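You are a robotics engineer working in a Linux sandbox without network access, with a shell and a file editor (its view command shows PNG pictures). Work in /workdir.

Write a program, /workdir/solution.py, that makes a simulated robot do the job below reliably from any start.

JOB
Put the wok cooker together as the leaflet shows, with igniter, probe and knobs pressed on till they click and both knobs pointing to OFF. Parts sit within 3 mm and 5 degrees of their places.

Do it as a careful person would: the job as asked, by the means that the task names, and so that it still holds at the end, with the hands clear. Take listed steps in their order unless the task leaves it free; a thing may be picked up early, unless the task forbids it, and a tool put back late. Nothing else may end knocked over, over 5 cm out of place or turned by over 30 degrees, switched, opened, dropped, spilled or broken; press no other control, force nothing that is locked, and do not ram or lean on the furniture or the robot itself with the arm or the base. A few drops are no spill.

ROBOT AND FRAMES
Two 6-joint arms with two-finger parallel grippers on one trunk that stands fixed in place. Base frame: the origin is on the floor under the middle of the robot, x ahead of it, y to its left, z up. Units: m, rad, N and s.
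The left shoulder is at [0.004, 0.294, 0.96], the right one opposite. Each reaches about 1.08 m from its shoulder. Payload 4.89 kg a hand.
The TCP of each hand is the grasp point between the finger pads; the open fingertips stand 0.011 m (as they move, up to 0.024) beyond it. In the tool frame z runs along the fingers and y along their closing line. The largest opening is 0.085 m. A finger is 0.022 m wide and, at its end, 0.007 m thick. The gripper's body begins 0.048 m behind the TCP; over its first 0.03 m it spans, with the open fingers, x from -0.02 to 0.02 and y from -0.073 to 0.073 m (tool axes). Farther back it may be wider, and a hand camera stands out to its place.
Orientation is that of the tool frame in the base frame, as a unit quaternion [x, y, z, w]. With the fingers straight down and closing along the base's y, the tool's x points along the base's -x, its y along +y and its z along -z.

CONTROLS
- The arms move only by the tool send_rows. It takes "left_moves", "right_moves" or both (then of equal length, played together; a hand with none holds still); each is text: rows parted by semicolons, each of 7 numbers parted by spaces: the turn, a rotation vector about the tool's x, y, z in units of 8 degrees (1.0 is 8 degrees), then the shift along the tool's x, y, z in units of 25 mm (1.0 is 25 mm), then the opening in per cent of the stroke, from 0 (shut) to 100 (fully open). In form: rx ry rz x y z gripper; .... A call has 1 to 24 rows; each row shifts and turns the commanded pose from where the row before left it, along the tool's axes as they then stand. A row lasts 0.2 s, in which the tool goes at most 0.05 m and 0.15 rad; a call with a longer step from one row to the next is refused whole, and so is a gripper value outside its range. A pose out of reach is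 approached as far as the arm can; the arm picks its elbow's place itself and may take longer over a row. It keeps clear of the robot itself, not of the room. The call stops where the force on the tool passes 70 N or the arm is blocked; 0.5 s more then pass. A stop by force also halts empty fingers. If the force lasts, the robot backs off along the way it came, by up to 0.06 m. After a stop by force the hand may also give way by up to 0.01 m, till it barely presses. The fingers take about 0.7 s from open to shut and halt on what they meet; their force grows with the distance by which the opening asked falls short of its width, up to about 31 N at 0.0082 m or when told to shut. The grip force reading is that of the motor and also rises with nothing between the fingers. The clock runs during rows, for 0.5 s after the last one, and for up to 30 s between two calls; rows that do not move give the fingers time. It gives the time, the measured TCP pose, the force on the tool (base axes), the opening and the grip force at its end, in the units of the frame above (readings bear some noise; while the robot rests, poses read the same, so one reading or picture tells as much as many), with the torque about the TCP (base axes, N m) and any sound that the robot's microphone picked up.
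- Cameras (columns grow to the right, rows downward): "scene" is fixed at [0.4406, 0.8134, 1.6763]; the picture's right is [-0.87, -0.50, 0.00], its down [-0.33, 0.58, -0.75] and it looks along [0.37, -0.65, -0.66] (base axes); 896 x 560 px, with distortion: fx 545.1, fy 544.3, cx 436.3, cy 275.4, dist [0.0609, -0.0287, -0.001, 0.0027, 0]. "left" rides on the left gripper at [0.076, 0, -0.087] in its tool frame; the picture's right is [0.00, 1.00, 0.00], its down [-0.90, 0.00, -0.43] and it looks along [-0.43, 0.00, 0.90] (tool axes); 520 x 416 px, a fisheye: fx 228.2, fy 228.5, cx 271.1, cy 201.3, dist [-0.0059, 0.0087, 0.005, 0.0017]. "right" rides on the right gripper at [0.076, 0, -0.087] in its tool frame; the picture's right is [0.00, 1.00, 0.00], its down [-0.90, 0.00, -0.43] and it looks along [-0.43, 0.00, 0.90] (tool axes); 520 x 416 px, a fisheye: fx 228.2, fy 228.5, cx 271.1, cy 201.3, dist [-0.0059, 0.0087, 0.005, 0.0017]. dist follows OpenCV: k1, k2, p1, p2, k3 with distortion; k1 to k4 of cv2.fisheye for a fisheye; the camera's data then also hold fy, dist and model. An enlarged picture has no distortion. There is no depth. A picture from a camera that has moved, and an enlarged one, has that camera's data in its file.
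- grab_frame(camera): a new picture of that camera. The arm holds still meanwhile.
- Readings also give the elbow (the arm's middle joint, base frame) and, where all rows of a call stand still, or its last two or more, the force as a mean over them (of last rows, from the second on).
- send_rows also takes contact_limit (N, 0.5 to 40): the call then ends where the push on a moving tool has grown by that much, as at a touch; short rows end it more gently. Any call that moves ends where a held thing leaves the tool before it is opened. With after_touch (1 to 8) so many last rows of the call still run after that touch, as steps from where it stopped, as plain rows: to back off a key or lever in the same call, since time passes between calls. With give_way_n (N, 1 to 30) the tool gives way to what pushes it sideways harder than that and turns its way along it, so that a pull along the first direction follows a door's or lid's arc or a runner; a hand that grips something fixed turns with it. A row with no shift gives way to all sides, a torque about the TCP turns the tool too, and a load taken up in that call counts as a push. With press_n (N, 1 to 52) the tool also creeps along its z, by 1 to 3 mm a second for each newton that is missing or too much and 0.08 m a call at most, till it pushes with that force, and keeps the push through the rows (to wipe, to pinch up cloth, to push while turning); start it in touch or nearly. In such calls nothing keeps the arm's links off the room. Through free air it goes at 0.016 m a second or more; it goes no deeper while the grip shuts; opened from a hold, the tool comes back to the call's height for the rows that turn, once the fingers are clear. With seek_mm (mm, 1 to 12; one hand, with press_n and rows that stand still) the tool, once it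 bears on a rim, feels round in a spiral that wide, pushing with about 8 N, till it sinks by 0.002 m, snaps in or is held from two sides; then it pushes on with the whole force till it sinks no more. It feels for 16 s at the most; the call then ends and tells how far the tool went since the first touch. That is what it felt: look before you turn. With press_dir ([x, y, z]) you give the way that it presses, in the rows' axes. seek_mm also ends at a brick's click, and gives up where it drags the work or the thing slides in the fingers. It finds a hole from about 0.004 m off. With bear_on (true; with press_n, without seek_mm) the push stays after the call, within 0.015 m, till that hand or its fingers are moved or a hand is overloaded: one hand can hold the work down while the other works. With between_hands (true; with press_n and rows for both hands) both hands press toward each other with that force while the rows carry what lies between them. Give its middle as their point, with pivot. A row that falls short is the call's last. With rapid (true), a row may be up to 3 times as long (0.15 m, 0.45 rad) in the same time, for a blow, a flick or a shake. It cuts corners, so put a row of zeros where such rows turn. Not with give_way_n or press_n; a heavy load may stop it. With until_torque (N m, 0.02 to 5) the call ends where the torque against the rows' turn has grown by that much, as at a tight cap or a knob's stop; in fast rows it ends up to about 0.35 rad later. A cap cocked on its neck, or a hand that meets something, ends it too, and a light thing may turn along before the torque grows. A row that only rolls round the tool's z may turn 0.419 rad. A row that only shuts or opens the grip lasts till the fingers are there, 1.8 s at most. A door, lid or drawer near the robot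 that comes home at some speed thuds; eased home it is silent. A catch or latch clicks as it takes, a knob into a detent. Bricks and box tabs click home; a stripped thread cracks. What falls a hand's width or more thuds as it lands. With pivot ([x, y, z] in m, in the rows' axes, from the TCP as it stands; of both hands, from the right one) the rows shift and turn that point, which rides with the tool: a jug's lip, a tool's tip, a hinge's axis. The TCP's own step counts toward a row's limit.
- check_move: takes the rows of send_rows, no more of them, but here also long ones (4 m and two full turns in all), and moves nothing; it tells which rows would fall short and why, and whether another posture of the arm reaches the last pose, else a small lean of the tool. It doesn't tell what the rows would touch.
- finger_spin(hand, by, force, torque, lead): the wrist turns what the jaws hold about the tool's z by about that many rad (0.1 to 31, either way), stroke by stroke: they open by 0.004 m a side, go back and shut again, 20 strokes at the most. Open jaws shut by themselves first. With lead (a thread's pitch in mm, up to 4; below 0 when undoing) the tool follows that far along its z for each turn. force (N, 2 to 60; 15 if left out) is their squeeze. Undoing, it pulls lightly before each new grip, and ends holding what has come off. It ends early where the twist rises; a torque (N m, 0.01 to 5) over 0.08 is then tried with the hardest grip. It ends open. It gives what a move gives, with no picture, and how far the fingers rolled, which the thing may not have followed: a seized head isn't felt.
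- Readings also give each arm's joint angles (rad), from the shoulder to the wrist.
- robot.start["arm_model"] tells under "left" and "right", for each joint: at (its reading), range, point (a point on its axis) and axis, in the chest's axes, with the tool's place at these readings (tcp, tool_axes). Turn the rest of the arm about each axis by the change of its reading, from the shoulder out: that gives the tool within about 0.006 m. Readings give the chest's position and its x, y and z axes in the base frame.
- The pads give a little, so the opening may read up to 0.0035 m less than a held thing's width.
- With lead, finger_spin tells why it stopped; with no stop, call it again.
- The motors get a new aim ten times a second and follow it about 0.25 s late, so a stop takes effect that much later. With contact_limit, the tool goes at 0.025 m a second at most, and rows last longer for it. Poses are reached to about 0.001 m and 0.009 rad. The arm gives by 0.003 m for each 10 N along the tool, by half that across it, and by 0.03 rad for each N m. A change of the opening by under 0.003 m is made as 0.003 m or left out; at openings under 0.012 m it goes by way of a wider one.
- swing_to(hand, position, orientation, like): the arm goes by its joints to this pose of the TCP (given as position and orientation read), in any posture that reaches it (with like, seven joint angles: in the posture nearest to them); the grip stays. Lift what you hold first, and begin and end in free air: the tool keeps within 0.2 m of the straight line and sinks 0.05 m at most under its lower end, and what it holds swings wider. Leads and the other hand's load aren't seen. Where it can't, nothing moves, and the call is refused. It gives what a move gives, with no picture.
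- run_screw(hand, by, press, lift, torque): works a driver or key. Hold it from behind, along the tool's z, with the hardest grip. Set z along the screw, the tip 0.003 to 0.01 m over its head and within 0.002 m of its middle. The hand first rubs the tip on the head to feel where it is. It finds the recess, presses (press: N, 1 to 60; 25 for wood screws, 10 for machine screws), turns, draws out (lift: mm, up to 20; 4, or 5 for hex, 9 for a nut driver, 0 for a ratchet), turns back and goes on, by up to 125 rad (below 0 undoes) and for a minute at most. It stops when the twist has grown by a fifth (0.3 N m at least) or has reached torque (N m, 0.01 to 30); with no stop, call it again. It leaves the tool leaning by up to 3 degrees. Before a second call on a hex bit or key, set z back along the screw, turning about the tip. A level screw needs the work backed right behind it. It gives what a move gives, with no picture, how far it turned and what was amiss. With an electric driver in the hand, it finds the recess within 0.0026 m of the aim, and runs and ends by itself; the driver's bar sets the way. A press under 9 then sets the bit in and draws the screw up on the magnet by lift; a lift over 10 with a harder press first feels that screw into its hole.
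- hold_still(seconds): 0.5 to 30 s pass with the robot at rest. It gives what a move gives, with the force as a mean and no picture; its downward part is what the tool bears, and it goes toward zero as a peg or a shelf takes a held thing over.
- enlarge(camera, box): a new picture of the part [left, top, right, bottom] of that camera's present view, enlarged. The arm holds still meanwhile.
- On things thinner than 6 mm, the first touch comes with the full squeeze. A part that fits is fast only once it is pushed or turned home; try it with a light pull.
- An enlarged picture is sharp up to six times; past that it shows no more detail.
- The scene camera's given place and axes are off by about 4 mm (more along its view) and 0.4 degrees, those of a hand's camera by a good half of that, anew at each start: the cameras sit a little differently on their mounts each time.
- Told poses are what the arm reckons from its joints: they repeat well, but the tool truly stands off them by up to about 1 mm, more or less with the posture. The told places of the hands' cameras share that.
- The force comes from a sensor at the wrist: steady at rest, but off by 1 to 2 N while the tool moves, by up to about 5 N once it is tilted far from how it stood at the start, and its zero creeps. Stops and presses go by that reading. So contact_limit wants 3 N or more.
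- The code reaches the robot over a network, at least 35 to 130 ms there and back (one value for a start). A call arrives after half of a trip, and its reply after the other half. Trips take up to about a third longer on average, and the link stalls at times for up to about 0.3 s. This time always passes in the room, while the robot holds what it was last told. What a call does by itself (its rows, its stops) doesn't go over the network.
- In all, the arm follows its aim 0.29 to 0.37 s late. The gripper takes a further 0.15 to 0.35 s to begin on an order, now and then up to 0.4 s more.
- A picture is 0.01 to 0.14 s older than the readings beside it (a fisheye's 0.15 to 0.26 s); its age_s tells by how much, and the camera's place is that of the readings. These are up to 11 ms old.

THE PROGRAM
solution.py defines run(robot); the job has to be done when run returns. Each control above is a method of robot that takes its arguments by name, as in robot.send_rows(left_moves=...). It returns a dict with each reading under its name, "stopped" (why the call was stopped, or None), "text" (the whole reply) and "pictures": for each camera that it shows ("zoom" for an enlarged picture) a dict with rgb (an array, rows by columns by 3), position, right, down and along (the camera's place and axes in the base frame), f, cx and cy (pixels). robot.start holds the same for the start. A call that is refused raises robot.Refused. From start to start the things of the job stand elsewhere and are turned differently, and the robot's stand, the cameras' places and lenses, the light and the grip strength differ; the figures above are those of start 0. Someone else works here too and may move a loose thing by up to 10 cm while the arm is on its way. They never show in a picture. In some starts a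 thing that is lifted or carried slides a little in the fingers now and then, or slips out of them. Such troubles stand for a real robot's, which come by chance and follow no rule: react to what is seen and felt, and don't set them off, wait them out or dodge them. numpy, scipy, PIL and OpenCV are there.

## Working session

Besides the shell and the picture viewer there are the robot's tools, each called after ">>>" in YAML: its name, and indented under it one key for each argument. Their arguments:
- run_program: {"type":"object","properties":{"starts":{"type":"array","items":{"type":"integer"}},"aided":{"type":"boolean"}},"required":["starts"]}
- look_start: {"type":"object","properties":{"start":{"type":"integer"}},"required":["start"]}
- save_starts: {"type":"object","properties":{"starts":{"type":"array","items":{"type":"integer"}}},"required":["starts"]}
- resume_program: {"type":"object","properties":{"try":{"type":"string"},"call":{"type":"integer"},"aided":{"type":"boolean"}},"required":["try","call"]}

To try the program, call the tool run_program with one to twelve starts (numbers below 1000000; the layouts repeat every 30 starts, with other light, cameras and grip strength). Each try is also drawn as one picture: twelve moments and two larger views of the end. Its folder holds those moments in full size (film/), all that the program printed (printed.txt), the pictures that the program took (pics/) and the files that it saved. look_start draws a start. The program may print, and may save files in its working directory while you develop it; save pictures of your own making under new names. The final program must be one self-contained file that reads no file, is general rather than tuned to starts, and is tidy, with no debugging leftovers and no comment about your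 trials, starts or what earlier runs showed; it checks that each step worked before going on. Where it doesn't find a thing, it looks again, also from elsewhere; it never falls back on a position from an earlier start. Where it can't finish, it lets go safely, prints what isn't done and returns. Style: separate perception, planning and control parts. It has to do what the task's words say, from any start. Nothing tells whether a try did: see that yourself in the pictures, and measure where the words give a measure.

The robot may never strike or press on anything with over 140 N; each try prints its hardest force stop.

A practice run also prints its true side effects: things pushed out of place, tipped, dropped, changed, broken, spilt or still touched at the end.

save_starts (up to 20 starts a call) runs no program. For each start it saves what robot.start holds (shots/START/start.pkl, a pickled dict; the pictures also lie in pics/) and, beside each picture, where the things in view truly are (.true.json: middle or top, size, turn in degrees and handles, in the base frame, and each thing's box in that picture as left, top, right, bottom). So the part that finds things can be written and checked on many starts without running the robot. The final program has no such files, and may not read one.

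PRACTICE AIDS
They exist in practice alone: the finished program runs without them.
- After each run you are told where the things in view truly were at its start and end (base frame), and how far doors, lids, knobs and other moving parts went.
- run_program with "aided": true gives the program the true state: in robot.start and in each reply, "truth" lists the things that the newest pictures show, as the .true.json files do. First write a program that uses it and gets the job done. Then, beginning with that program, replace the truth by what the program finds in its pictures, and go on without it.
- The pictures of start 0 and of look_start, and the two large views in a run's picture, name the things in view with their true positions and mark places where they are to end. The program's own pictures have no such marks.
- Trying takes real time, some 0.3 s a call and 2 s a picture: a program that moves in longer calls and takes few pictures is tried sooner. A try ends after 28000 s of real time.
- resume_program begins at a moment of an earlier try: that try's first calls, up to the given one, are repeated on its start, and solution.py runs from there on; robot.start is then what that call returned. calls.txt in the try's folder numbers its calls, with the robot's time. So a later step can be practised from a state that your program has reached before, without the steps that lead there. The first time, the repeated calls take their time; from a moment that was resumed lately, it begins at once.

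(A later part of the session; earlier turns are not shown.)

```bash
cd /workdir; cat src/50_control.py; cat src/35_scene.py
```

```text
# ======================================================================================
# Control: one arm with its gripper and camera, and the pair of them
# ======================================================================================

class Trouble(Exception):
    """Something did not go as planned; another attempt may put it right."""


class Arm:
    LONGEST_ROW, MOST_ROWS = 45 * MM, 24
    GIVE = 0.15 * MM  # by how much the hand yields sideways for each newton

    def __init__(self, robot, side):
        self.robot, self.side = robot, side
        self.opening = STROKE  # as last ordered
        self.clicked = False   # whether a part was heard to click home, and not to come off again
        self.note(robot.start)
        self.aim = self.tool   # where the rows sent so far have left the commanded pose
        self.fisheye = robot.start["pictures"][side]
        self.told_mount = inverse(self.tool) @ camera_pose(self.fisheye)
        self.mount = None

    def note(self, reply):
        rotation = Rotation.from_quat(reply[f"{self.side}_orientation"]).as_matrix()
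        self.tool = pose(rotation, reply[f"{self.side}_position"])
        self.width = reply[f"{self.side}_opening"]
        self.force = np.array(reply[f"{self.side}_force"])
        heard = str(reply.get("heard", ""))
        home, off = max(heard.rfind("snap"), heard.rfind("click")), heard.rfind("pop")
        if home != off:
            self.clicked = home > off

    def call(self, control, **arguments):
        try:
            return control(**arguments)
        except self.robot.Refused as refusal:
            raise Trouble(f"the robot refused a call: {refusal}") from refusal

    def send(self, poses, loaded=False, **options):
        """Take the tool through the poses, a row each; gives why the robot stopped, or None.

        What a free hand misses its aim by is made up for in the next rows; a loaded one is bound to miss it.
        """
        for first in range(0, len(poses), self.MOST_ROWS):
            rows, aim = [], self.aim
            for T in poses[first:first + self.MOST_ROWS]:
                step, aim = inverse(aim) @ T, T
                row = (*turn_vector(step[:3, :3]) / (8 * DEG), *step[:3, 3] / (25 * MM), 100 * self.opening / STROKE)
                rows.append(" ".join(f"{value:.4f}" for value in row))
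            reply = self.call(self.robot.send_rows, **{f"{self.side}_moves": "; ".join(rows)}, **options)
            self.note(reply)
            miss = pose_steps(np.array([aim, self.tool]), 0.15)[0]
            dev_reply(self, reply, options, len(rows), miss)  #DEV
            if reply["stopped"]:
                self.aim = self.tool
                return reply["stopped"]
            self.aim = aim if loaded else between(aim, self.tool, 1 if miss > 2.5 * MM else 0.4)
            if miss > 20 * MM:
                self.aim = self.tool
                return "it fell short"
        return None

    def line(self, goal, step, start=None):
        start = self.aim if start is None else start
        count = int(pose_steps(np.array([start, goal]))[0] / step) + 1
        return [between(start, goal, (k + 1) / count) for k in range(count)]

    def follow(self, path):
        """Move through free air along closely spaced poses, gently at both ends."""
        way = np.append(0, np.cumsum(pose_steps(path) + 1e-9))
        for count in itertools.count(1):
            rows = np.arange(1, count + 1)
            steps = np.minimum(np.minimum(rows * 0.018, rows[::-1] * 0.012), self.LONGEST_ROW)
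            if steps.sum() >= way[-1]:
                break
        places = np.interp(np.cumsum(steps) * way[-1] / steps.sum(), way, np.arange(len(path)))
        poses = [between(path[int(p)], path[min(int(p) + 1, len(path) - 1)], p % 1) for p in places]
        stopped = self.send(poses + poses[-1:])
        if stopped:
            raise Trouble(f"the {self.side} arm stopped on its way: {stopped}")

    def glide(self, goal):
        self.follow(np.array([self.aim] + self.line(goal, 0.01)))

    def feel(self, goal, slow, force=4):
        """Move straight towards goal, slowly over the last stretch, till it takes the force; gives whether it did."""
        length = np.linalg.norm(goal[:3, 3] - self.aim[:3, 3])
        near = between(goal, self.aim, min(slow / max(length, 1e-6), 1))
        return self.send(self.line(near, 5 * MM) + self.line(goal, 1.5 * MM, near), True, contact_limit=force) is not None

    def press(self, force, floor, unloaded):
        """Push down in steps, easing any sideways load, till a click, the force (over the unloaded reading) or a height."""
        for step in (3.5, *8 * [1.8]):
            load = self.force - unloaded
            if self.clicked or load[2] > force or self.tool[2, 3] < floor:
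                break
            self.send(self.line(shifted(self.aim, load * [1, 1, 0] * self.GIVE - step * MM * UP), 2 * MM), True)
            dev_note(f"off press {(self.force - unloaded).round()} z{(self.tool[2, 3] - floor) * 1000:.1f}")  #DEV
        self.send([self.tool], True)

    def seek(self):
        """Feel round for the way in while bearing down on a rim."""
        self.send([self.aim] * 5, press_n=10, seek_mm=4, press_dir=(-self.aim[2, :3]).round(4).tolist())

    def set_opening(self, opening):
        self.opening = float(np.clip(opening, 0, STROKE))
        self.send([self.aim])

    def enlarged(self, box):
        box = np.clip(box, 0, np.tile(self.fisheye["rgb"].shape[1::-1], 2)).round().astype(int).tolist()
        reply = self.call(self.robot.enlarge, camera=self.side, box=box)
        dev_truth(reply)  #DEV
        return reply["pictures"]["zoom"]

    def calibrate(self):
        """Find the camera's true place on the hand from its open fingers; gives whether it is known."""
        if self.mount is None:
            self.mount = calibrate_mount(self.enlarged([150, 190, 392, 330]), self.told_mount)
        return self.mount is not None

    def look(self, point, radius):
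        """An enlarged view of what lies within radius of a point."""
        sight = apply(inverse(self.tool @ self.told_mount), point)
        distance, f = np.linalg.norm(sight), self.fisheye["f"]
        centre = (self.fisheye["cx"], self.fisheye["cy"]) + f * angle_between(sight, UP) * unit(sight[:2])
        half = max(f * np.arctan(radius / distance), 44)
        picture = self.enlarged(np.concatenate([centre - half, centre + half]))
        self.tool = camera_pose(picture) @ inverse(self.told_mount)
        mount = self.told_mount if self.mount is None else self.mount
        return View(picture, self.tool @ mount, (self.tool, self.width), distance)


class Rig:
    """Both arms at the counter. One at a time is out over it; the other waits at its side."""

    def __init__(self, arms, planner):
        self.arms, self.planner = arms, planner
        self.active = None
        self.load = None  # (part, its pose in the tool frame) while the active hand holds one

    def travel(self, arm, goal):
        if self.active not in (None, arm):
            self.park(self.active)
        self.active = arm
        arm.follow(self.planner.path(arm.side, arm.aim, goal, max(arm.opening, arm.width), self.load))

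    def park(self, arm):
        sign = self.planner.kinematics[arm.side].sign
        self.travel(arm, pose(DOWN, [0.42, 0.48 * sign, self.planner.scene.counter + 0.33]))
        self.active = None

    def nearest_arm(self, point):
        return min(self.arms.values(), key=lambda arm: np.linalg.norm(point - self.planner.kinematics[arm.side].base)
                   - 0.15 * (arm is self.active))

    def views_of(self, point, radius, distance, sights):
        """Views of a place by the empty hand, one for each (azimuth, elevation) that it can take up."""
        arm, views = self.nearest_arm(point), []
        for azimuth, elevation in sights:
            tool = self.planner.viewpoint(arm.side, arm.aim, point, azimuth, elevation, distance)
            if tool is not None:
                arm.opening = STROKE
                self.travel(arm, tool)
                if arm.calibrate():
                    views.append(arm.look(point, radius))
        return views
# ======================================================================================
# Perception: the scene and the search for things in it
# ======================================================================================

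BOARD_HEIGHT = 12 * MM
SUSPECT_MERIT, SURE_MERIT = 0.7, 1.03  # a find between these has to reach CLOSE_MERIT in views from close by
CLOSE_MERIT = 0.85
COOKER_SUPPORT = 0.42  # the least share of its edges that bears the cooker out
BOARDS = [Shape([block(-width / 2, width / 2, length, -12, 0, drawn=[2, 3])])
          for width, length in ((239, 359), (209, 339))]
COOKER_SPOTS = ((brass, [(0, 0, 29)]), (brass, [(STEM_X, STEM_Y, 8)]), (brass, [(STEM_X, -STEM_Y, 8)]),
                (copper, [(0, -PIN_Y, STEP_Z)]))
COOKER_TOP = ((pale, [(x, y, 0) for x in (-165, -125, -20, 20) for y in (-90, -65, 65, 90)] + [(-150, 0, 0)] * 4),)


@dataclass(eq=False)
class Part:
    kind: Kind
    pose: np.ndarray
    seat: object = None      # where it has been fitted
    merit: float = 0.0       # how well it matched the pictures in which it was found
    inspected: bool = False  # whether it has been looked at from close by where it now is

    @property
    def middle(self):
        return apply(self.pose, self.kind.shape.middle)


class Scene:
    """What is known of the cooker, the drying boards and the parts."""

    def __init__(self, cooker):
        self.cooker = cooker
        self.boards = {}  # shape -> pose
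        self.parts = []

    @property
    def counter(self):
        return self.cooker[2, 3] - COOKER_HEIGHT

    @property
    def middle(self):
        return apply(self.cooker, COOKER.middle * [1, 1, 0])

    @property
    def front(self):
        """How far towards the robot the counter is known to reach."""
        return min(apply(T, shape.skin(8 * MM))[:, 0].min() for shape, T in self.fixtures())

    def loose(self):
        return [part for part in self.parts if not part.seat]

    def missing(self):
        """The kinds of the parts that the leaflet names and the scene lacks."""
        kinds = [seat.kind for step in LEAFLET for seat in step]
        for part in self.parts:
            kinds.remove(part.kind)
        return kinds

    def levels(self, low, high):
        """The heights at which a part may rest in a region."""
        levels = [self.counter, self.counter + BOARD_HEIGHT]
        inner = lattice(*(spaced(a + 0.03, b - 0.03, 0.01) for a, b in zip(low[:2], high[:2])), [self.counter + 0.03])
        local = apply(inverse(self.cooker), inner.reshape(-1, 3))
        over = COOKER.solids[0].distance(local) < 0
        if over.any():
            on_burner = np.linalg.norm(local[:, :2], axis=1).min() < 0.06
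            levels = levels * (not over.all()) + [self.cooker[2, 3] + z * MM for z in (0, 7, 17, 32)[:2 + 2 * on_burner]]
        return levels

    def at_brink(self, part):
        """Whether the part is a plug that lies so near an edge that a jolt would roll it off."""
        if part.kind.shape is not PLUG or abs(part.pose[2, 2]) > 0.3:
            return False
        beneath = apply(part.pose, 10 * MM * UP) - 10 * MM * UP + np.outer([-6, 6], unit(np.cross(part.pose[:3, 2], UP))) * MM
        return self.distance(beneath, self.fixtures()).max() > 0

    def move_cooker(self, T):
        for part in self.parts:
            if part.seat:
                part.pose = T @ inverse(self.cooker) @ part.pose
        self.cooker = T

    def fixtures(self):
        return [(COOKER, self.cooker), *self.boards.items()]

    def things(self, *left_out):
        return self.fixtures() + [(p.kind.shape, p.pose) for p in self.parts if p not in left_out]

    def distance(self, points, things, far=0.02):
        """Distance from the points to the counter and the things; it is exact up to far."""
        distance, far = points[:, 2] - self.counter, np.broadcast_to(far, len(points))
        boxes = [apply(T, lattice(*zip(*shape.bounds)).reshape(-1, 3)) for shape, T in things]
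        low = np.flatnonzero(points[:, 2] - far < max(box[:, 2].max() for box in boxes))
        x, y, z, far = (np.ascontiguousarray(column[low]) for column in (*points.T, far))
        for (shape, T), box in zip(things, boxes):
            (mx, my, _), (hx, hy, _) = box.mean(0), np.ptp(box, axis=0) / 2
            near = np.flatnonzero(np.abs(y - my) - far < hy)
            near = low[near[np.maximum(np.abs(x[near] - mx) - hx, z[near] - box[:, 2].max()) < far[near]]]
            if len(near):
                distance[near] = np.minimum(distance[near], shape.distance(apply(inverse(T), points[near])))
        return distance


def spot_match(spots, poses, views, slack):
    """How well coloured spots show in the views, for each of the poses; they may be off by slack (m)."""
    return np.mean([view.likeness(colour, slack)[view.cells(apply(poses, np.array(points) * MM))].mean(1)
                    for colour, points in spots for view in views], axis=0)


def distinct(shape, poses, scores, count, apart, is_round=False):
    """Indices of the best poses of which no two put the shape in nearly the same place."""
    marks = shape.middle + shape.radius * np.array([UP, -UP] if is_round else [UP, -UP, EX, -EX]) * 0.7
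    order = np.argsort(-scores)[:4000]
    places, chosen = apply(poses[order], marks), []
    while len(order) and len(chosen) < count:
        chosen.append(order[0])
        keep = np.linalg.norm(places - places[0], axis=2).max(1) > apart
        order, places = order[keep], places[keep]
    return chosen


def find_cooker(view, heights):
    """The best fit of the cooker in a view: its brass boss and stems suggest poses, and its edges decide."""
    size = max(int(5 * MM * view.f / view.distance), 2)
    solid = cv2.erode(view.likeness(brass), np.ones((size, size), np.uint8)) * view.clear
    blobs = cv2.connectedComponentsWithStats(np.uint8(solid > 0.5))[3][1:80]
    rays = np.column_stack([(blobs - view.centre) / view.f, np.ones(len(blobs))]) @ view.camera[:3, :3].T
    yaws = turn(np.arange(0, 360, 1.5)[:, None] * DEG * UP)
    poses = [poses_from(yaws, np.tile(view.eye + ray * (z + 25 * MM - view.eye[2]) / ray[2] - 25 * MM * UP, (240, 1)))
             for ray in rays if ray[2] < -0.2 for z in heights]
    if not poses:
        return None
    poses = np.concatenate(poses)
    scores = spot_match(COOKER_SPOTS, poses, [view], 2.5 * MM) + spot_match(COOKER_SPOTS, poses, [view], 6 * MM)
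    scores *= spot_match(COOKER_TOP, poses, [view], 0) ** 2
    fits = [fit_pose(COOKER, poses[i], [view], np.array([10, 6, 4, 2, 1.5]) * MM, (0.02, (0.002, 0.002, 0.1)))
            for i in distinct(COOKER, poses, scores, 6, 0.012)]
    return max(fits, key=lambda fit: fit.support)


def overhead(view, image, low, high, z, cell):
    """An image of a view laid onto a level plane, indexed by x and y; also where it is seen."""
    points = lattice(np.arange(low[0], high[0], cell), np.arange(low[1], high[1], cell), [z])[:, :, 0]
    pixels = view.project(points)[0]
    return view.sample(image, pixels), view.shows(pixels)


def find_board(scene, views, low, high):
    """Shape and fit of the green board that fills most of the region."""
    z, cell = scene.counter + BOARD_HEIGHT, 2 * MM
    maps, seen = zip(*(overhead(view, view.likeness(green), low, high, z, cell) for view in views))
    mask = np.sum(np.multiply(maps, seen), 0) > 0.6 * np.maximum(np.sum(seen, 0), 1)
    mask = cv2.morphologyEx(np.uint8(mask), cv2.MORPH_OPEN, np.ones((4, 4), np.uint8))
    labels, count = ndimage.label(ndimage.binary_dilation(mask, iterations=12))
    if not count:
        return None
    cells = np.argwhere(mask & (labels == 1 + np.argmax(np.bincount(labels.ravel())[1:])))
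    centre, size, angle = cv2.minAreaRect(np.float32(cells))
    T = pose(turn(UP * (angle + 90 * (size[0] > size[1])) * DEG), [*(low[:2] + np.array(centre) * cell), z])
    fits = [(shape, fit_pose(shape, T, views, np.array([10, 5, 3]) * MM, ((0.02, 0.02, 1e-4), (1e-4, 1e-4, 0.1)),
                             blockers=[(COOKER, scene.cooker)], colour=green, density=160)) for shape in BOARDS]
    return max(fits, key=lambda item: item[1].contour)


class Hull:
    """How surely each cell of a region is filled with a colour: every view that sees it has to show that colour."""

    CELL = 2.5 * MM

    def __init__(self, scene, views, colour, low, high):
        self.low = np.array([low[0], low[1], scene.counter])
        self.solitude = 2.0 if colour is white else 0.8  # much else is white, but those things are larger
        grid = lattice(*(np.arange(a, b, self.CELL, dtype=np.float32) for a, b in zip(self.low, high)))
        self.values = np.zeros(grid.shape[:3], np.float32)
        points, live = grid.reshape(-1, 3), np.arange(grid[..., 0].size)
        total, least, seen = np.zeros(len(live)), np.ones(len(live)), np.zeros(len(live))
        to_cooker = inverse(scene.cooker)
        for view in views:
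            pixels = view.cells(points[live])
            value, shown = view.likeness(colour)[pixels], view.clear[pixels] > 0
            local = apply(to_cooker, points[live])
            enter, leave = COOKER.solids[0].crossing(local, apply(to_cooker, view.eye) - local)
            shown &= (enter > leave) | (leave < 0)
            cells = live[shown]
            total[cells] += value[shown]
            least[cells] = np.minimum(least[cells], value[shown])
            seen[cells] += 1
            live = live[seen[live] - total[live] < 1.8]
        mean = total[live] / np.maximum(seen[live], 1)
        self.values.flat[live] = (0.35 * least[live] + 0.65 * mean ** 3) * (seen[live] >= min(2, len(views)))
        self.values[[0, -1]] = self.values[:, [0, -1]] = self.values[:, :, [0, -1]] = 0
        for shape, T in scene.things():
            self.erase(shape, T)

    def erase(self, shape, T):
        cells = np.argwhere(self.values > 0)
        cells = cells[np.linalg.norm(self.low + cells * self.CELL - apply(T, shape.middle), axis=1) < shape.radius + 0.01]
        inside = shape.distance(apply(inverse(T), self.low + cells * self.CELL)) < (0 if shape in BOARDS else 2.5 * MM)
        self.values[tuple(cells[inside].T)] = 0

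    def at(self, points):
        index = np.clip(((points - self.low) / self.CELL + 0.5).astype(np.intp), 0, np.array(self.values.shape) - 1)
        return self.values[index[..., 0], index[..., 1], index[..., 2]]

    def match(self, shape, poses, probes=None):
        inside, around = (points[:probes] for points in probe_points(shape))
        return self.at(apply(poses, inside)).mean(1) - self.solitude * self.at(apply(poses, around)).mean(1)


@lru_cache(None)
def probe_points(shape):
    """Points spread through a shape's inside, and through a shell around it."""
    low, high = shape.bounds
    points = lattice(*(spaced(a - 8 * MM, b + 8 * MM, 1.5 * MM) for a, b in zip(low, high))).reshape(-1, 3)
    distance = shape.distance(points)

    def spread(points, count):
        chosen, gap = [len(points) // 2], np.full(len(points), np.inf)
        while len(chosen) < count:
            gap = np.minimum(gap, np.linalg.norm(points - points[chosen[-1]], axis=1))
            chosen.append(np.argmax(gap))
        return points[chosen]

    return spread(points[distance < -1.4 * MM], 60), spread(points[np.abs(distance - 5.5 * MM) < 1.5 * MM], 90)


def edge_match(shape, poses, views, blur):
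    """How well the shape's creases lie along picture edges, for each of many poses; self-hiding is ignored."""
    creases = shape.creases(2 * MM)
    picked = np.random.default_rng(0).permutation(len(creases[0]))[:72]
    points, tangents, a, b, convex = (column[picked] for column in creases)
    total, count = np.zeros(len(poses)), np.zeros(len(poses))
    for view in views:
        to_camera = np.float32(inverse(view.camera) @ poses)
        eyes = -np.einsum("nij,ni->nj", to_camera[:, :3, :3], to_camera[:, :3, 3])
        front_a, front_b = (eyes @ n.T > np.sum(n * points, 1) for n in (a, b))
        facing = np.where(convex, front_a | front_b, front_a & front_b)
        p = to_camera[:, :3, :3] @ np.float32(points.T) + to_camera[:, :3, 3:]
        t = to_camera[:, :3, :3] @ np.float32(tangents.T)
        x, y = p[:, 0] / p[:, 2], p[:, 1] / p[:, 2]
        along = (t[:, 0] - x * t[:, 2]) - 1j * (t[:, 1] - y * t[:, 2])
        u, v = (np.clip(c * view.f + view.centre[k] + 0.5, 0, view.size[k] - 1).astype(np.int32)
                for k, c in enumerate((x, y)))
        facing &= view.clear[v, u] > 0
        total -= np.sum((view.edge_field(blur)[v, u] * along * along).real / (np.abs(along) ** 2 + 0.05) * facing, 1)
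        count += facing.sum(1)
    return total / np.maximum(count, 20 * len(views))


def climb(shape, T, score, random):
    """A better pose near T by random steps that shrink."""
    for size in (1, 1, 0.7, 0.5, 0.35):
        steps = random.normal(size=(60, 6)) * size * np.repeat([2.2 * MM, min(3.5 * MM / shape.radius, 0.15)], 3)
        steps[0] = 0
        rotations = turn(steps[:, 3:]) @ T[:3, :3]
        poses = poses_from(rotations, apply(T, shape.middle) + steps[:, :3] - rotations @ shape.middle)
        T = poses[np.argmax(score(poses))]
    return T


def unrest(scene, kind, T, left_out=()):
    """How far (m) the part is from resting: sunk in, hovering, or leaning past the places that bear it."""
    skin = apply(T, kind.shape.skin(3 * MM if kind.shape.radius < 0.04 else 5 * MM))
    gaps = scene.distance(skin, scene.things(*left_out))
    bearing = cv2.convexHull(np.float32(skin[gaps < max(gaps.min(), 0) + 0.1 * kind.shape.radius, :2]))
    overhang = -cv2.pointPolygonTest(bearing, tuple(apply(T, probe_points(kind.shape)[0].mean(0))[:2]), True)
    return max(abs(gaps.min()) - 2.5 * MM, 0) + max(overhang - 1.5 * MM, 0)


def levelled(kind, T):
    """The nearest pose in which the part's axis is upright or, for one that may lie on its side, level."""
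    axis = T[:3, 2]
    lying = ON_SIDE in kind.rests and abs(axis[2]) < 0.7
    return turned_about(T, turn_onto(axis, unit(axis * [1, 1, 0]) if lying else UP), apply(T, kind.shape.middle))


def fit_part(kind, T, views, scene, reaches=(4, 2.5, 1.2), spread=(0.01, 0.25), left_out=(), **options):
    middle = apply(T, kind.shape.middle)
    blockers = [(shape, place) for shape, place in scene.things(*left_out) if shape not in BOARDS
                and np.linalg.norm(apply(place, shape.middle) - middle) < shape.radius + kind.shape.radius + 0.03]
    return fit_pose(kind.shape, T, views, np.array(reaches) * MM, spread, blockers=blockers, colour=kind.colour,
                    **options)


class Search:
    """Finds parts in a region from several views of it."""

    def __init__(self, scene, views, low, high, levels, hints=(), decoys=()):
        self.scene, self.views, self.low, self.high, self.levels = scene, views, low, high, levels
        self.hints = hints    # parts as they were last known
        self.decoys = decoys  # (kind, place) of look-alikes
        self.hulls = {}
        self.random = np.random.default_rng(0)

    def hull(self, colour):
        if colour not in self.hulls:
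            top = [*self.high[:2], max(self.levels) + (0.075 if colour is black else 0.045)]
            self.hulls[colour] = Hull(self.scene, self.views, colour, self.low, top)
        return self.hulls[colour]

    def colour_match(self, kind, poses, slack=1.5 * MM, probes=None):
        match = 0.5 if kind.colour is None else self.hull(kind.colour).match(kind.shape, poses, probes)
        if kind.spots:
            match = match + spot_match(kind.spots, poses, self.views, slack) - 0.6
        return match

    def looks(self, kind, poses, blur):
        edges = 0 if kind.shape is PLUG else 1  # a plug shows hardly any creases
        return np.concatenate([self.colour_match(kind, batch, blur)
                               + (edges and edge_match(kind.shape, batch, self.views, blur))
                               for batch in np.array_split(poses, len(poses) // 3000 + 1)])

    def resting_poses(self, kind, budget):
        """Poses in which the part would rest on one of the levels, with its inside in its colour if it has one."""
        if kind.colour is None:
            axes = (np.arange(a + 0.6 * kind.shape.radius, b, 5 * MM) for a, b in zip(self.low[:2], self.high[:2]))
            return poses_from(np.eye(3), lattice(*axes, self.levels).reshape(-1, 3))
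        hull, inside = self.hull(kind.colour), probe_points(kind.shape)[0][:6]
        anchors = self.low[:2] + np.argwhere(hull.values[::2, ::2].max(2) > 0.2) * 2 * hull.CELL
        found = [np.zeros((0, 4, 4))]
        for rest, level in itertools.product(kind.rests, self.levels):
            R = turn(np.array(rest) * DEG)
            height = level - (kind.shape.skin(4 * MM) @ R[2]).min()
            count = 1 if kind.round and not any(rest) else 40 if kind.shape.radius > 0.04 else 18
            for yawed in turn(np.outer(np.arange(count), UP) * 2 * np.pi / count) @ R:
                offsets = inside @ yawed.T
                positions = np.column_stack([anchors - offsets[0, :2], np.full(len(anchors), height)])
                positions = positions[hull.at(positions + offsets[0]) > 0.1]
                poses = poses_from(yawed, positions[hull.at(positions[:, None] + offsets).mean(1) > 0.18])
                if len(poses):
                    found.append(poses[np.argsort(-self.colour_match(kind, poses, 4 * MM, 20))[:budget // count]])
        return np.concatenate(found)

    def candidates(self, kind, count, budget):
        poses = self.resting_poses(kind, budget)
        for place in (place for other, place in self.decoys if other is kind):
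            poses = poses[np.linalg.norm(apply(poses, kind.shape.middle[None])[:, 0] - place, axis=1) > 0.025]
        hinted = [part.pose for part in self.hints if part.kind is kind]
        if not len(poses):
            return [(kind, fit_part(kind, T, self.views, self.scene)) for T in hinted]
        apart = min(0.35 * kind.shape.radius, 0.015)
        chosen = distinct(kind.shape, poses, self.looks(kind, poses, 3 * MM), 10 + 10 * count, apart, kind.round)
        poses = np.array([climb(kind.shape, T, lambda p: self.looks(kind, p, 1.5 * MM), self.random)
                          for T in [*poses[chosen], *3 * hinted]])
        chosen = distinct(kind.shape, poses, self.looks(kind, poses, 1.5 * MM), 2 + 2 * count, apart / 2, kind.round)
        return [(kind, fit_part(kind, T, self.views, self.scene)) for T in [*poses[chosen], *hinted]]

    def merit(self, kind, fit):
        """How well the views bear a fit out. On ground of its own colour its outline counts, but leaves a doubt."""
        merit = fit.contour + float(np.squeeze(self.colour_match(kind, fit.pose[None])))
        if kind.colour:
            filled = self.hull(kind.colour).at(apply(fit.pose, probe_points(kind.shape)[0])).mean()
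            merit = max(merit, min(fit.outline + 0.4 * filled, 0.95 * SURE_MERIT))
        return merit - min(40 * unrest(self.scene, kind, fit.pose), 0.6)

    def polished(self, kind, fit):
        """The best of a fit and its rivals: level, and for the plugs end for end."""
        flat = levelled(kind, fit.pose)
        starts = [flat] if angle_between(flat[:3, 2], fit.pose[:3, 2]) < 45 * DEG else []
        if kind.shape is PLUG:
            about = apply(flat, 10 * MM * UP)
            starts += [turned_about(flat, turn(UP * yaw * DEG), about) for yaw in (20, -20, 180, 160, 200)]
        rivals = [fit_part(kind, T, self.views, self.scene, spread=(0.01, (1e-3, 1e-3, 0.3))) for T in starts]
        margin = 0.15 if kind.shape is PLUG else 0.02
        return max(rivals + [fit], key=lambda rival: self.merit(kind, rival) - margin * (rival is fit))

    def find(self, wanted, enough):
        """Add as many of the wanted kinds to the scene as can be found with enough merit; gives the new parts."""
        wanted, found = list(wanted), []
        for hull, part in itertools.product(self.hulls.values(), self.scene.parts):
            hull.erase(part.kind.shape, part.pose)
        for budget, breadth, least in ((1600, 1, max(enough, SURE_MERIT)), (8000, 3, enough)):
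            pool = [item for kind in dict.fromkeys(wanted)
                    for item in self.candidates(kind, wanted.count(kind) + breadth - 1, budget)]
            while pool:
                merits = [self.merit(*item) for item in pool]
                kind, fit = pool.pop(int(np.argmax(merits)))
                if max(merits) < least - 0.35:
                    break
                fit = self.polished(kind, fit)
                merit = self.merit(kind, fit)
                if merit >= least:
                    found.append(Part(kind, fit.pose, merit=merit))
                    self.scene.parts.append(found[-1])
                    wanted.remove(kind)
                    for hull in self.hulls.values():
                        hull.erase(kind.shape, fit.pose)
                    pool = [item for item in pool if item[0] in wanted]
        return found
```

```bash
cd /workdir; cat src/00_head.py src/27_kinds.py src/37_tracking.py; cat dev/hooks.py
```

```text
"""Assemble the wok cooker as its leaflet shows.

Sections: geometry, models, perception, planning, control, and the job itself.
Poses are 4 x 4 matrices in the base frame; lengths are in metres unless a name says mm.
"""
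import copy
import itertools
from dataclasses import dataclass
from functools import cached_property, lru_cache

import cv2
import numpy as np
from scipy import ndimage
from scipy.spatial.transform import Rotation

MM = 0.001
DEG = np.pi / 180
EX, EY, UP = np.eye(3)


# ======================================================================================
# Models: how each kind of part looks, rests, is gripped and is seated
# ======================================================================================

PAD_HALF, PAD_HOLD = 11 * MM, 5 * MM  # half a pad's width; how far behind its tip it mostly bears
LEANS = (0, 12, -12, 24, -24, 36, -36, 48, -48, 60, -60)


@dataclass
class Grip:
    tool: np.ndarray  # the tool's pose in the part's frame
    width: float
    cost: float


def grip_at(point, approach, closing, width, cost, across=0.0, behind=0.0):
    """Both ways round of a grip that has a given place of the pad (across it, behind its tip) at a point."""
    for side in (1, -1):
        R = np.column_stack([side * np.cross(closing, approach), side * closing, approach])
        offset = np.array([side * across, 0, fingertip(width) - behind])
        yield Grip(pose(R, point - R @ offset), width, cost)


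def leaning_pad(lean, lowest, top):
    """For a pad that leans about y and reaches down to lowest (mm): its approach, its tip's height, and the x,
    counted from its tip's middle, of points spread over the share of it that lies below top (mm)."""
    approach = turn(EY * lean) @ -UP
    pad = lattice(spaced(-PAD_HALF, PAD_HALF, 0.5 * MM), spaced(-0.03, 0, 0.5 * MM)).reshape(-1, 2)
    pad = pad @ [np.cross(EY, approach), approach]
    height = lowest * MM - pad[:, 2].min()
    return approach, height, pad[pad[:, 2] + height < top * MM, 0]


def top_grips(width, lowest, top, leans=LEANS, cost=0.0, heading=0):
    """Grips from above across the middle of a part, closing along its y turned by heading (mm, degrees)."""
    R = turn(UP * heading * DEG)
    for lean in np.array(leans) * DEG:
        approach, height, engaged = leaning_pad(lean, lowest, top)
        yield from grip_at(R @ [-engaged.mean(), 0, height], R @ approach, R @ EY, width * MM, cost + 0.5 * lean ** 2)


def wall_grips(inner, outer, lowest, top):
    """Grips from above on a ring's wall (mm)."""
    for lean in np.array(LEANS[:7]) * DEG:
        approach, height, engaged = leaning_pad(lean, lowest, top)
        face = np.sqrt((inner * MM) ** 2 - (np.ptp(engaged) / 2) ** 2)
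        point = np.array([-(engaged.min() + engaged.max()) / 2, (face + outer * MM) / 2, height])
        yield from grip_at(point, approach, EY, outer * MM - face, 0.9 * lean ** 2)


def plug_grips():
    """Across the sleeve, mostly slanting between side and tip, so that one grip serves it lying and standing;
    from its tip; and end to end, for one that lies against something."""
    for slant in np.array([-45, -30, -15, 0, 15, 25, 35, 45, 55]) * DEG:
        along = 1.7 * MM + 2 * PAD_HALF * np.cos(slant) if slant > 0 else -13 * MM * np.sin(slant)
        approach = -np.cos(slant) * EX - np.sin(slant) * UP
        yield from grip_at(np.array([-5.3 * MM, 0, along]), approach, EY, 14 * MM, 0.3, PAD_HALF if slant > 0 else -PAD_HALF)
    yield from top_grips(14, 4, 19.7, (0, 15, 30))
    for across in (0, 7, -7):
        yield from grip_at(np.array([-4.5, 0, 13.85]) * MM, -EX, UP, 27.7 * MM, 1.0, across * MM)


def support_grips():
    """On the blade, above the foot or along the arm; for one that lies on its side, across the post."""
    for (x, z, behind), leans, cost in (((4, 46, 12), np.arange(-75, 76, 12.5), 0), ((32, 53, 7), (25, 37.5, 50, 62.5), 1)):
        for lean in np.array(leans) * DEG:
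            for grip in grip_at(np.array([x, 0, z]) * MM, turn(EY * lean) @ -UP, EY, 12 * MM, cost + 0.5 * lean ** 2,
                                behind=behind * MM):
                grip.cost += 0.7 * (grip.tool[0, 0] > 0)  # from that side the arm hides the foot from the camera
                yield grip
    slant = turn(EY * 9.85 * DEG)
    for lean, z in ((42, 26), (50, 27.5), (60, 29), (70, 30), (90, 31), (110, 35), (130, 40)):
        for side in (1, -1):
            point = np.array([0.174 * z - 5.3, side * (5 - PAD_HALF / MM * abs(np.cos(lean * DEG))), z]) * MM
            yield from grip_at(point, slant @ turn(EX * side * lean * DEG) @ -UP, slant @ EX, 30 * MM, 1.0)


@dataclass(eq=False)
class Kind:
    name: str
    shape: Shape
    colour: object   # its likeness function; None for bare steel, which is found by its edges alone
    rests: tuple     # attitudes in which it may lie, as rotation vectors in degrees
    grips: list
    round: bool = True
    spots: tuple = ()  # (colour, points in mm) that tell it from similar things
    sides: tuple = ()  # the attitudes besides upright in which it lies on a flat top


def knob_grips():
    return [*top_grips(13.7, 9.5, 23.8), *top_grips(13.7, 14, 23.8, cost=0.6), *top_grips(35.4, 11, 23.8, cost=0.5, heading=90)]


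def across_grips(width, lowest, top):
    """Across a round part; the shallower grips serve where the deep ones lack room."""
    return [grip for k, low in enumerate(lowest) for grip in top_grips(width, low, top, cost=0.7 * k)]


UPRIGHT, ON_SIDE, ON_FLANKS = (0, 0, 0), (0, 90, 0), ((94.5, 0, 0), (-94.5, 0, 0))
IGNITER = Kind("igniter", PLUG, white, (ON_SIDE, UPRIGHT), list(plug_grips()), sides=(ON_SIDE,))
PROBE = Kind("flame probe", PLUG, copper, (ON_SIDE, UPRIGHT), list(plug_grips()), sides=(ON_SIDE,))
DRIP_BOWL = Kind("drip bowl", BOWL, None, (UPRIGHT,), list(wall_grips(82.9, 86, 6.8, 15.7)))
SMALL_CROWN = Kind("brass crown", BRASS_CROWN, brass, (UPRIGHT, (0, 30, 0), ON_SIDE), across_grips(38, (7, 13), 21.6))
LARGE_CROWN = Kind("grey crown", GREY_CROWN, None, (UPRIGHT,), list(wall_grips(38.2, 57, 8, 19.6)))
FLAME_CAP = Kind("flame cap", CAP, black, (UPRIGHT, (0, 28, 0)), across_grips(39, (5, 8), 13.8))
FLAME_RING = Kind("flame ring", RING, black, (UPRIGHT,), list(wall_grips(40, 61.4, 5.5, 11.6)))
FINGER = Kind("support finger", SUPPORT, black, (UPRIGHT, (0, 48, 0), *ON_FLANKS, (0, -103, 0)),
              list(support_grips()), round=False, sides=ON_FLANKS)
GAS_KNOB = Kind("knob", KNOB, black, (UPRIGHT, (30, 0, 0), (-30, 0, 0), (0, 30, 0), (0, -30, 0)), knob_grips(),
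                round=False, spots=((white, [(x, 0, 24) for x in (2, 6, 10, 15)]),))


@dataclass(eq=False)
class Seat:
    kind: Kind
    place: np.ndarray  # the part's pose in the cooker's frame
    entry: float       # over how many mm it is guided on its way down
    clicks: bool = False
    host: Kind = None  # the part that bears it, if the cooker itself does not
    drop: float = 0.0  # by how many mm the fingers may meet the host before the part does


LEAFLET = (
    [Seat(IGNITER, on_cooker(0, PIN_Y, STEP_Z), 12, True), Seat(PROBE, on_cooker(0, -PIN_Y, STEP_Z), 12, True)],
    [Seat(DRIP_BOWL, on_cooker(), 12)],
    [Seat(SMALL_CROWN, on_cooker(z=STEP_Z), 12), Seat(LARGE_CROWN, on_cooker(z=12), 5)],
    [Seat(FLAME_CAP, on_cooker(z=32), 6.8, host=SMALL_CROWN, drop=1),
     Seat(FLAME_RING, on_cooker(z=25.6), 6, host=LARGE_CROWN, drop=3)],
    [Seat(FINGER, on_cooker(yaw=yaw) @ on_cooker(SOCKET_R, yaw=180), 9) for yaw in SOCKET_YAWS],
    [Seat(GAS_KNOB, on_cooker(STEM_X, side * STEM_Y), 14, True) for side in (1, -1)],
)
def nearest_equivalent(kind, T, like):
    """The pose T, for a round part spun about its axis to come nearest to another pose."""
    return pose(turn_onto(like[:3, 2], T[:3, 2]) @ like[:3, :3], T[:3, 3]) if kind.round else T


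def mismatch(kind, A, B):
    """By how far and by what angle two poses of a part differ."""
    A = nearest_equivalent(kind, A, B)
    return (np.linalg.norm(apply(A, kind.shape.middle) - apply(B, kind.shape.middle)),
            np.linalg.norm(turn_vector(A[:3, :3] @ B[:3, :3].T)))


def best_fit(fits):
    return max(fits, key=lambda fit: fit.quality)


def refit_resting(scene, part, views):
    """Fit a part that is expected to rest about where it was last seen."""
    axis = abs(part.pose[2, 2])
    lean = 0.01 if axis > 0.998 or part.kind.shape is PLUG and axis < 0.1 else 0.05
    spread = ((6 * MM, 6 * MM, 0.7 * MM), (lean, lean, 0.15))
    return best_fit(fit_part(part.kind, shifted(part.pose, np.array(offset) * MM), views, scene, (3, 2, 1.2, 0.8),
                             spread, [part], prior=part.pose, density=140)
                    for offset in ((0, 0, 0), (3, 0, 0), (-3, 0, 0), (0, 3, 0), (0, -3, 0)))


def tip_settled(scene, part, views):
    """The pose of a lying plug, or that pose end for end if its seam and tip then fit the views better."""
    axis = part.pose[:3, 2]
    flipped = turned_about(part.pose, turn(np.pi * unit(UP - axis[2] * axis)), apply(part.pose, 10 * MM * UP))
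    lean = 0.002 if abs(axis[2]) < 0.05 else 0.1
    return best_fit(fit_part(part.kind, shifted(T, axis * slide * MM), views, scene, (2.5, 1.5, 0.8),
                             (4 * MM, (lean, lean, 0.1)), [part], density=140)
                    for T in (part.pose, flipped) for slide in (-2, 0, 2)).pose


def centred_between_pads(held, grip):
    """The part's pose in the tool frame once the pads have shut on it and have squared it up."""
    ideal = inverse(grip.tool)
    pads = np.array([0, 0, fingertip(grip.width) - PAD_HOLD])
    swing = turn_vector(held[:3, :3] @ ideal[:3, :3].T) * EY
    slide = (apply(held @ grip.tool, pads) - pads) * [1, 0, 1]
    return shifted(turned_about(ideal, turn(swing), pads), slide)


def fit_held(kind, held, view):
    """Fit a part in the hand, where it may have slid between the pads; held is its expected pose in the tool frame."""
    tool, opening = view.hand
    pads = np.array([0, 0, fingertip(opening) - PAD_HOLD])
    sag = 0.05 if kind.shape.radius > 0.055 and kind.round else 0.01  # a ring gripped by its wall hangs a little
    down, random = unit(-tool[2, :3] * [1, 0, 1]), np.random.default_rng(0)

    def fit_from(T, slide=2 * MM, play=0.07):
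        return fit_pose(kind.shape, tool @ T, [view], np.array([2.5, 1.6, 1, 0.7]) * MM,
                        ((slide, 0.4 * MM, slide), (sag, play, 0.015)), axes=tool[:3, :3],
                        about=apply(inverse(held), pads), density=140)

    def jolted(T, size):
        shift, swing = size * random.normal(size=(2, 3)) * [[3 * MM, 0, 3 * MM], [sag, 0.07, 0]]
        return shifted(turned_about(T, turn(swing), pads), shift)

    def credit(fit):
        distance, angle = mismatch(kind, fit.pose, tool @ held)
        return fit.quality - 15 * distance - 1.5 * angle

    firm = fit_from(held, 0.7 * MM, 0.02)
    starts = [jolted(shifted(held, drop * MM * down), size) for drop in (-3, 0, 4, 8) for size in 3 * (0.5, 1, 1.5, 2)]
    slid = max(map(fit_from, starts), key=credit)
    for size in (1, 0.7, 0.4):
        slid = max([slid] + [fit_from(jolted(inverse(tool) @ slid.pose, size)) for _ in range(12)], key=credit)
    return slid if credit(slid) > 1.1 * credit(firm) + 0.03 else firm


def fit_assembly(scene, views, place, left_out=()):
    """Fit the cooker, with the parts that are seated close to a place; the other parts may hide some of it."""
    solids, blockers = list(COOKER.solids), []
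    for part in scene.parts:
        if part.seat and part not in left_out and np.linalg.norm(part.pose[:2, 3] - place[:2]) < 0.04:
            solids += [solid.placed(part.seat.place) for solid in part.kind.shape.solids]
        elif np.linalg.norm(part.middle - scene.middle) < 0.25:
            blockers.append((part.kind.shape, part.pose))
    spread = ((2.5 * MM, 2.5 * MM, 0.6 * MM), (0.003, 0.003, 0.006))
    return fit_pose(Shape(solids, COOKER.marks), scene.cooker, views, np.array([4, 2.5, 1.5, 0.8]) * MM, spread,
                    about=apply(inverse(scene.cooker), place), blockers=blockers, density=600)


def refit_cooker(scene, views):
    """Fit the cooker where it was or, if it has been slid over the counter, anywhere around."""
    blockers = [(part.kind.shape, part.pose) for part in scene.parts]

    def fit_from(T, hidden=()):
        return fit_pose(COOKER, T, views, np.array([6, 3, 2, 1]) * MM, ((0.02, 0.02, 1e-4), (1e-4, 1e-4, 0.1)),
                        blockers=hidden, density=200)

    fit = fit_from(scene.cooker, blockers)
    if fit.support > COOKER_SUPPORT or not views:
        return fit
    shifts = lattice(*2 * [np.arange(-0.11, 0.11, 0.005)], [0]).reshape(-1, 3)
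    turned = [turned_about(scene.cooker, turn(UP * yaw * DEG), scene.middle) for yaw in range(-30, 31, 3)]
    poses = [poses_from(T[:3, :3], T[:3, 3] + shifts) for T in turned]
    scores = np.concatenate([edge_match(COOKER, batch, views, 3 * MM) for batch in poses])
    poses = np.concatenate(poses)
    rival = best_fit(fit_from(poses[i]) for i in distinct(COOKER, poses, scores, 10, 0.01))
    return rival if rival.support > 1.3 * fit.support else fit


def registered(scene, view, place, left_out):
    """The view with its camera moved so that the cooker shows in it just where the scene has it."""
    moved = copy.copy(view)
    moved.clear = view.clear
    moved.camera = scene.cooker @ inverse(fit_assembly(scene, [view], place, left_out).pose) @ view.camera
    return moved


def fit_seated(scene, part, target, views):
    """Fit a part that should sit at the target, but may ride up on one side."""
    shape, blockers = part.kind.shape, [thing for thing in scene.things(part) if thing[0] not in BOARDS]

    def fit_from(T):
        return fit_pose(shape, T, views, np.array([3, 2, 1.2, 0.8]) * MM, (2 * MM, 0.06), blockers=blockers, density=160)

    sides = turn(np.outer(np.arange(8), UP) * 45 * DEG) @ EX
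    rivals = [shifted(turned_about(target, turn(np.cross(side, UP) * rise / shape.radius), apply(target, shape.middle)),
                      rise * UP + side * shift * MM) for side in sides for rise, shift in ((3 * MM, -3), (3 * MM, 3))]
    home, astray = fit_from(target), best_fit(map(fit_from, rivals))
    return astray if astray.quality > 1.1 * home.quality + 0.03 else home


# ---- development hooks
import pickle, time, traceback, os
LOG=[]; TXT=open('log.txt','w'); STATE=dict(clock=0.0,truth=None,n=0)
np.set_printoptions(linewidth=200,suppress=True)
def dev_note(s):
    TXT.write(f"[{STATE['clock']:.0f}] {s}\n"); TXT.flush()
def dev_reply(arm,reply,options,n,miss):
    STATE['clock']=reply['clock']
    extra={k:v for k,v in reply.items() if not k.startswith(('left_','right_','chest','stopped')) and 'joints allow' not in k and 'first touch' not in k and k not in('text','pictures','clock','truth')}
    stop=reply['stopped'] or ''
    if 'changed by as much' in stop: stop='touch'
    if 'it sank and bears' in stop: stop='sank'
    if options.get('contact_limit',4)>4 or 'seek_mm' in options or stop or miss>0.003 or extra:
        dev_note(f"   {arm.side[0]} n{n} {'seek' if 'seek_mm' in options else options.get('contact_limit','')} miss {miss*1000:.1f} F{arm.force.round(0)} w{arm.width*1000:.1f} {stop} {extra or ''}")
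    LOG.append(('reply',reply['clock'],reply['text']))
def dev_truth(reply):
    STATE['truth']=reply.get('truth')
def _pack(v):
    return dict(jpg=cv2.imencode('.png',v.rgb[...,::-1])[1].tobytes(),f=v.f,cx=v.centre[0],cy=v.centre[1],camera=v.camera,hand=v.hand,distance=v.distance)
_packed={}
def _views(views):
    for v in views:
        if not hasattr(v,'pk'): v.pk=_pack(v)
    return [v.pk for v in views]
def _shape_name(shape):
    return [k for k,v in globals().items() if v is shape][0]
def _kind_name(kind):
    return [k for k,v in globals().items() if v is kind][0]
def _scene():
    sc=STATE['job'].scene
    seats=[s for step in LEAFLET for s in step]
    return dict(cooker=sc.cooker.copy(),counter=sc.counter,boards=[(BOARDS.index(b),T.copy()) for b,T in sc.boards.items()],parts=[(_kind_name(p.kind),p.pose.copy(),seats.index(p.seat) if p.seat else None) for p in sc.parts])
def dev_fit(name,shape,fit,views,was=None):
    s=f"#{len(LOG)} {name}: c{fit.contour:.2f} s{fit.support:.2f} n{fit.count}"
    if was is not None: s+=f" mv{((apply(fit.pose,shape.middle)-apply(was,shape.middle))*1000).round(1)} tn{np.degrees(turn_vector(fit.pose[:3,:3]@was[:3,:3].T)).round(1)}"
    if STATE['truth']:
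        c=apply(fit.pose,shape.middle); key='body' if shape is COOKER else name.split()[-1]
        if shape is COOKER: c=apply(fit.pose,np.array([-0.0168,0,-0.017]))
        t=min((t for t in STATE['truth'] if 'centre' in t and key in t['name']),key=lambda t:np.linalg.norm(t['centre']-c),default=None)
        if t: s+=f" | {((t['centre']-c)*1000).round(1)} t{t['tilt']}"
    dev_note(s); LOG.append(('fit',name,_shape_name(shape),fit.pose,was,_views(views),_scene(),STATE['truth']))
def dev_found(name,found,views,scene):
    dev_note(f"#{len(LOG)} {name}: "+' | '.join(f"{p.kind.name.split()[-1]} {p.merit:.2f} {p.middle.round(3)} t{np.degrees(np.arccos(min(1,p.pose[2,2]))):.0f}" for p in found))
    LOG.append(('found',name,_views(views),_scene()))
def dev_move(m):
    a,b=m.source@m.grip.tool,m.target@m.grip.tool
    dev_note(f"== {m.part.kind.name}{'' if m.seat else ' >>'} {m.side} cost {m.cost:.1f} tilt {np.degrees(np.arccos(min(1,-a[2,2]))):.0f}/{np.degrees(np.arccos(min(1,-b[2,2]))):.0f} gap {m.gap*1000:.0f} grip {m.part.kind.grips.index(m.grip) if False else [g is m.grip for g in m.part.kind.grips].index(True)}")
_print=print
def print(*a):
    _print(*a); dev_note('!! '+' '.join(map(str,a)))
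def dev_run(robot,Job):
    t0=time.time()
    try:
        STATE['job']=job=Job(robot); job.run()
    except Exception:
        print(traceback.format_exc())
    pickle.dump(LOG,open('log.pkl','wb'))
    _print(f"clock {STATE['clock']:.0f} real {time.time()-t0:.0f} cpu {time.process_time():.0f}")
```

View /workdir/start0/pics/000_scene.png

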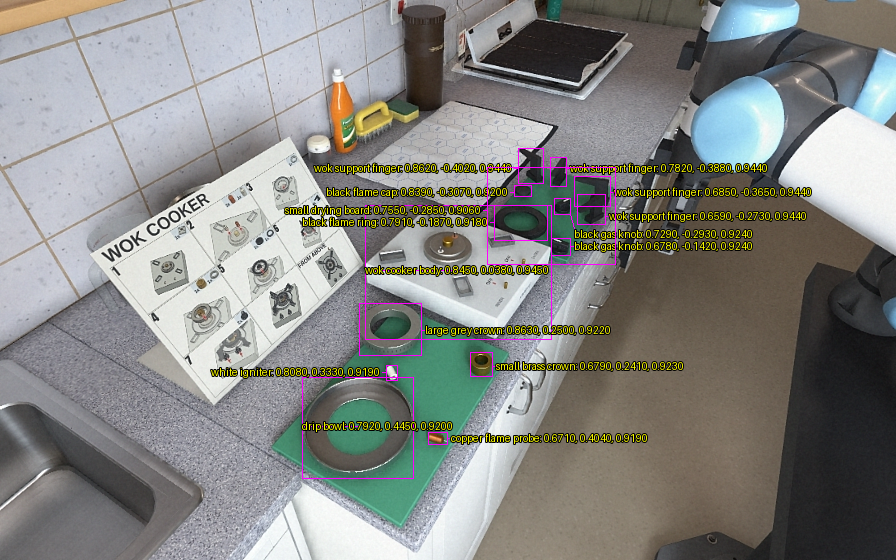

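```bash
cd /workdir; cat dev/t_held.py | head -40; cat dev/lg.py; ls runs | tail -14
```

```text
__name__='x'; exec(open('/workdir/dev/show.py').read())
import collections
KN={k.name:k for k in (IGNITER,PROBE,DRIP_BOWL,SMALL_CROWN,LARGE_CROWN,FLAME_CAP,FLAME_RING,FINGER,GAS_KNOB)}
def entries(runs,prefix):
    for r in runs:
        for f in sorted(glob.glob(f'/workdir/runs/{r}*/log.pkl')):
            L=pickle.load(open(f,'rb')); tag=f.split('/')[-2].replace('start','')[1:]
            for i,l in enumerate(L):
                if l[0]=='fit' and l[1].startswith(prefix): yield tag,i,l,L
def truth_of(l,c):
    if not l[7]: return None
    t=min((t for t in l[7] if 'centre' in t and 'body' not in t['name'] and l[1].split()[-1] in t['name']),key=lambda t:np.linalg.norm(t['centre']-c),default=None)
    return t
import sys,re
"""lg.py run_start [from to [regex]] : compact log"""
f=open(f'/workdir/runs/{sys.argv[1].replace("_","_start")}/log.txt').read().splitlines()
a,b=(float(sys.argv[2]),float(sys.argv[3])) if len(sys.argv)>3 else (0,1e9)
pat=sys.argv[4] if len(sys.argv)>4 else ''
out=[]
for l in f:
    m=re.match(r'\[(\d+)\]',l)
    if m and not a<=int(m.group(1))<=b: continue
    l=re.sub(r'\[ +','[',re.sub(r'  +',' ',l)); l=re.sub(r'(\d)\.( |\])',r'\1\2',l); l=re.sub(r'-0( |\])',r'0\1',l).replace(' ]',']').replace("{'heard': ",'{')
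    for w in ('support ','flame ','drip ',' crown'): l=l.replace(w,'')
    if not re.search(pat,l): continue
    if re.match(r'\[\d+\] ([lr] n\d|off|grip)',l) and out and not pat: out[-1]+=' ;'+re.sub(r'^\[\d+\]( [lr] n\d+)?| miss \S+','',l).rstrip()
    else: out.append(l[:200])
print('\n'.join(out))
019_start1051
020_start1051
021_start1051
021_start1147
021_start1241
021_start1337
021_start2012
021_start2043
021_start2074
021_start2105
021_start2138
021_start2173
021_start2205
021_start2238
```

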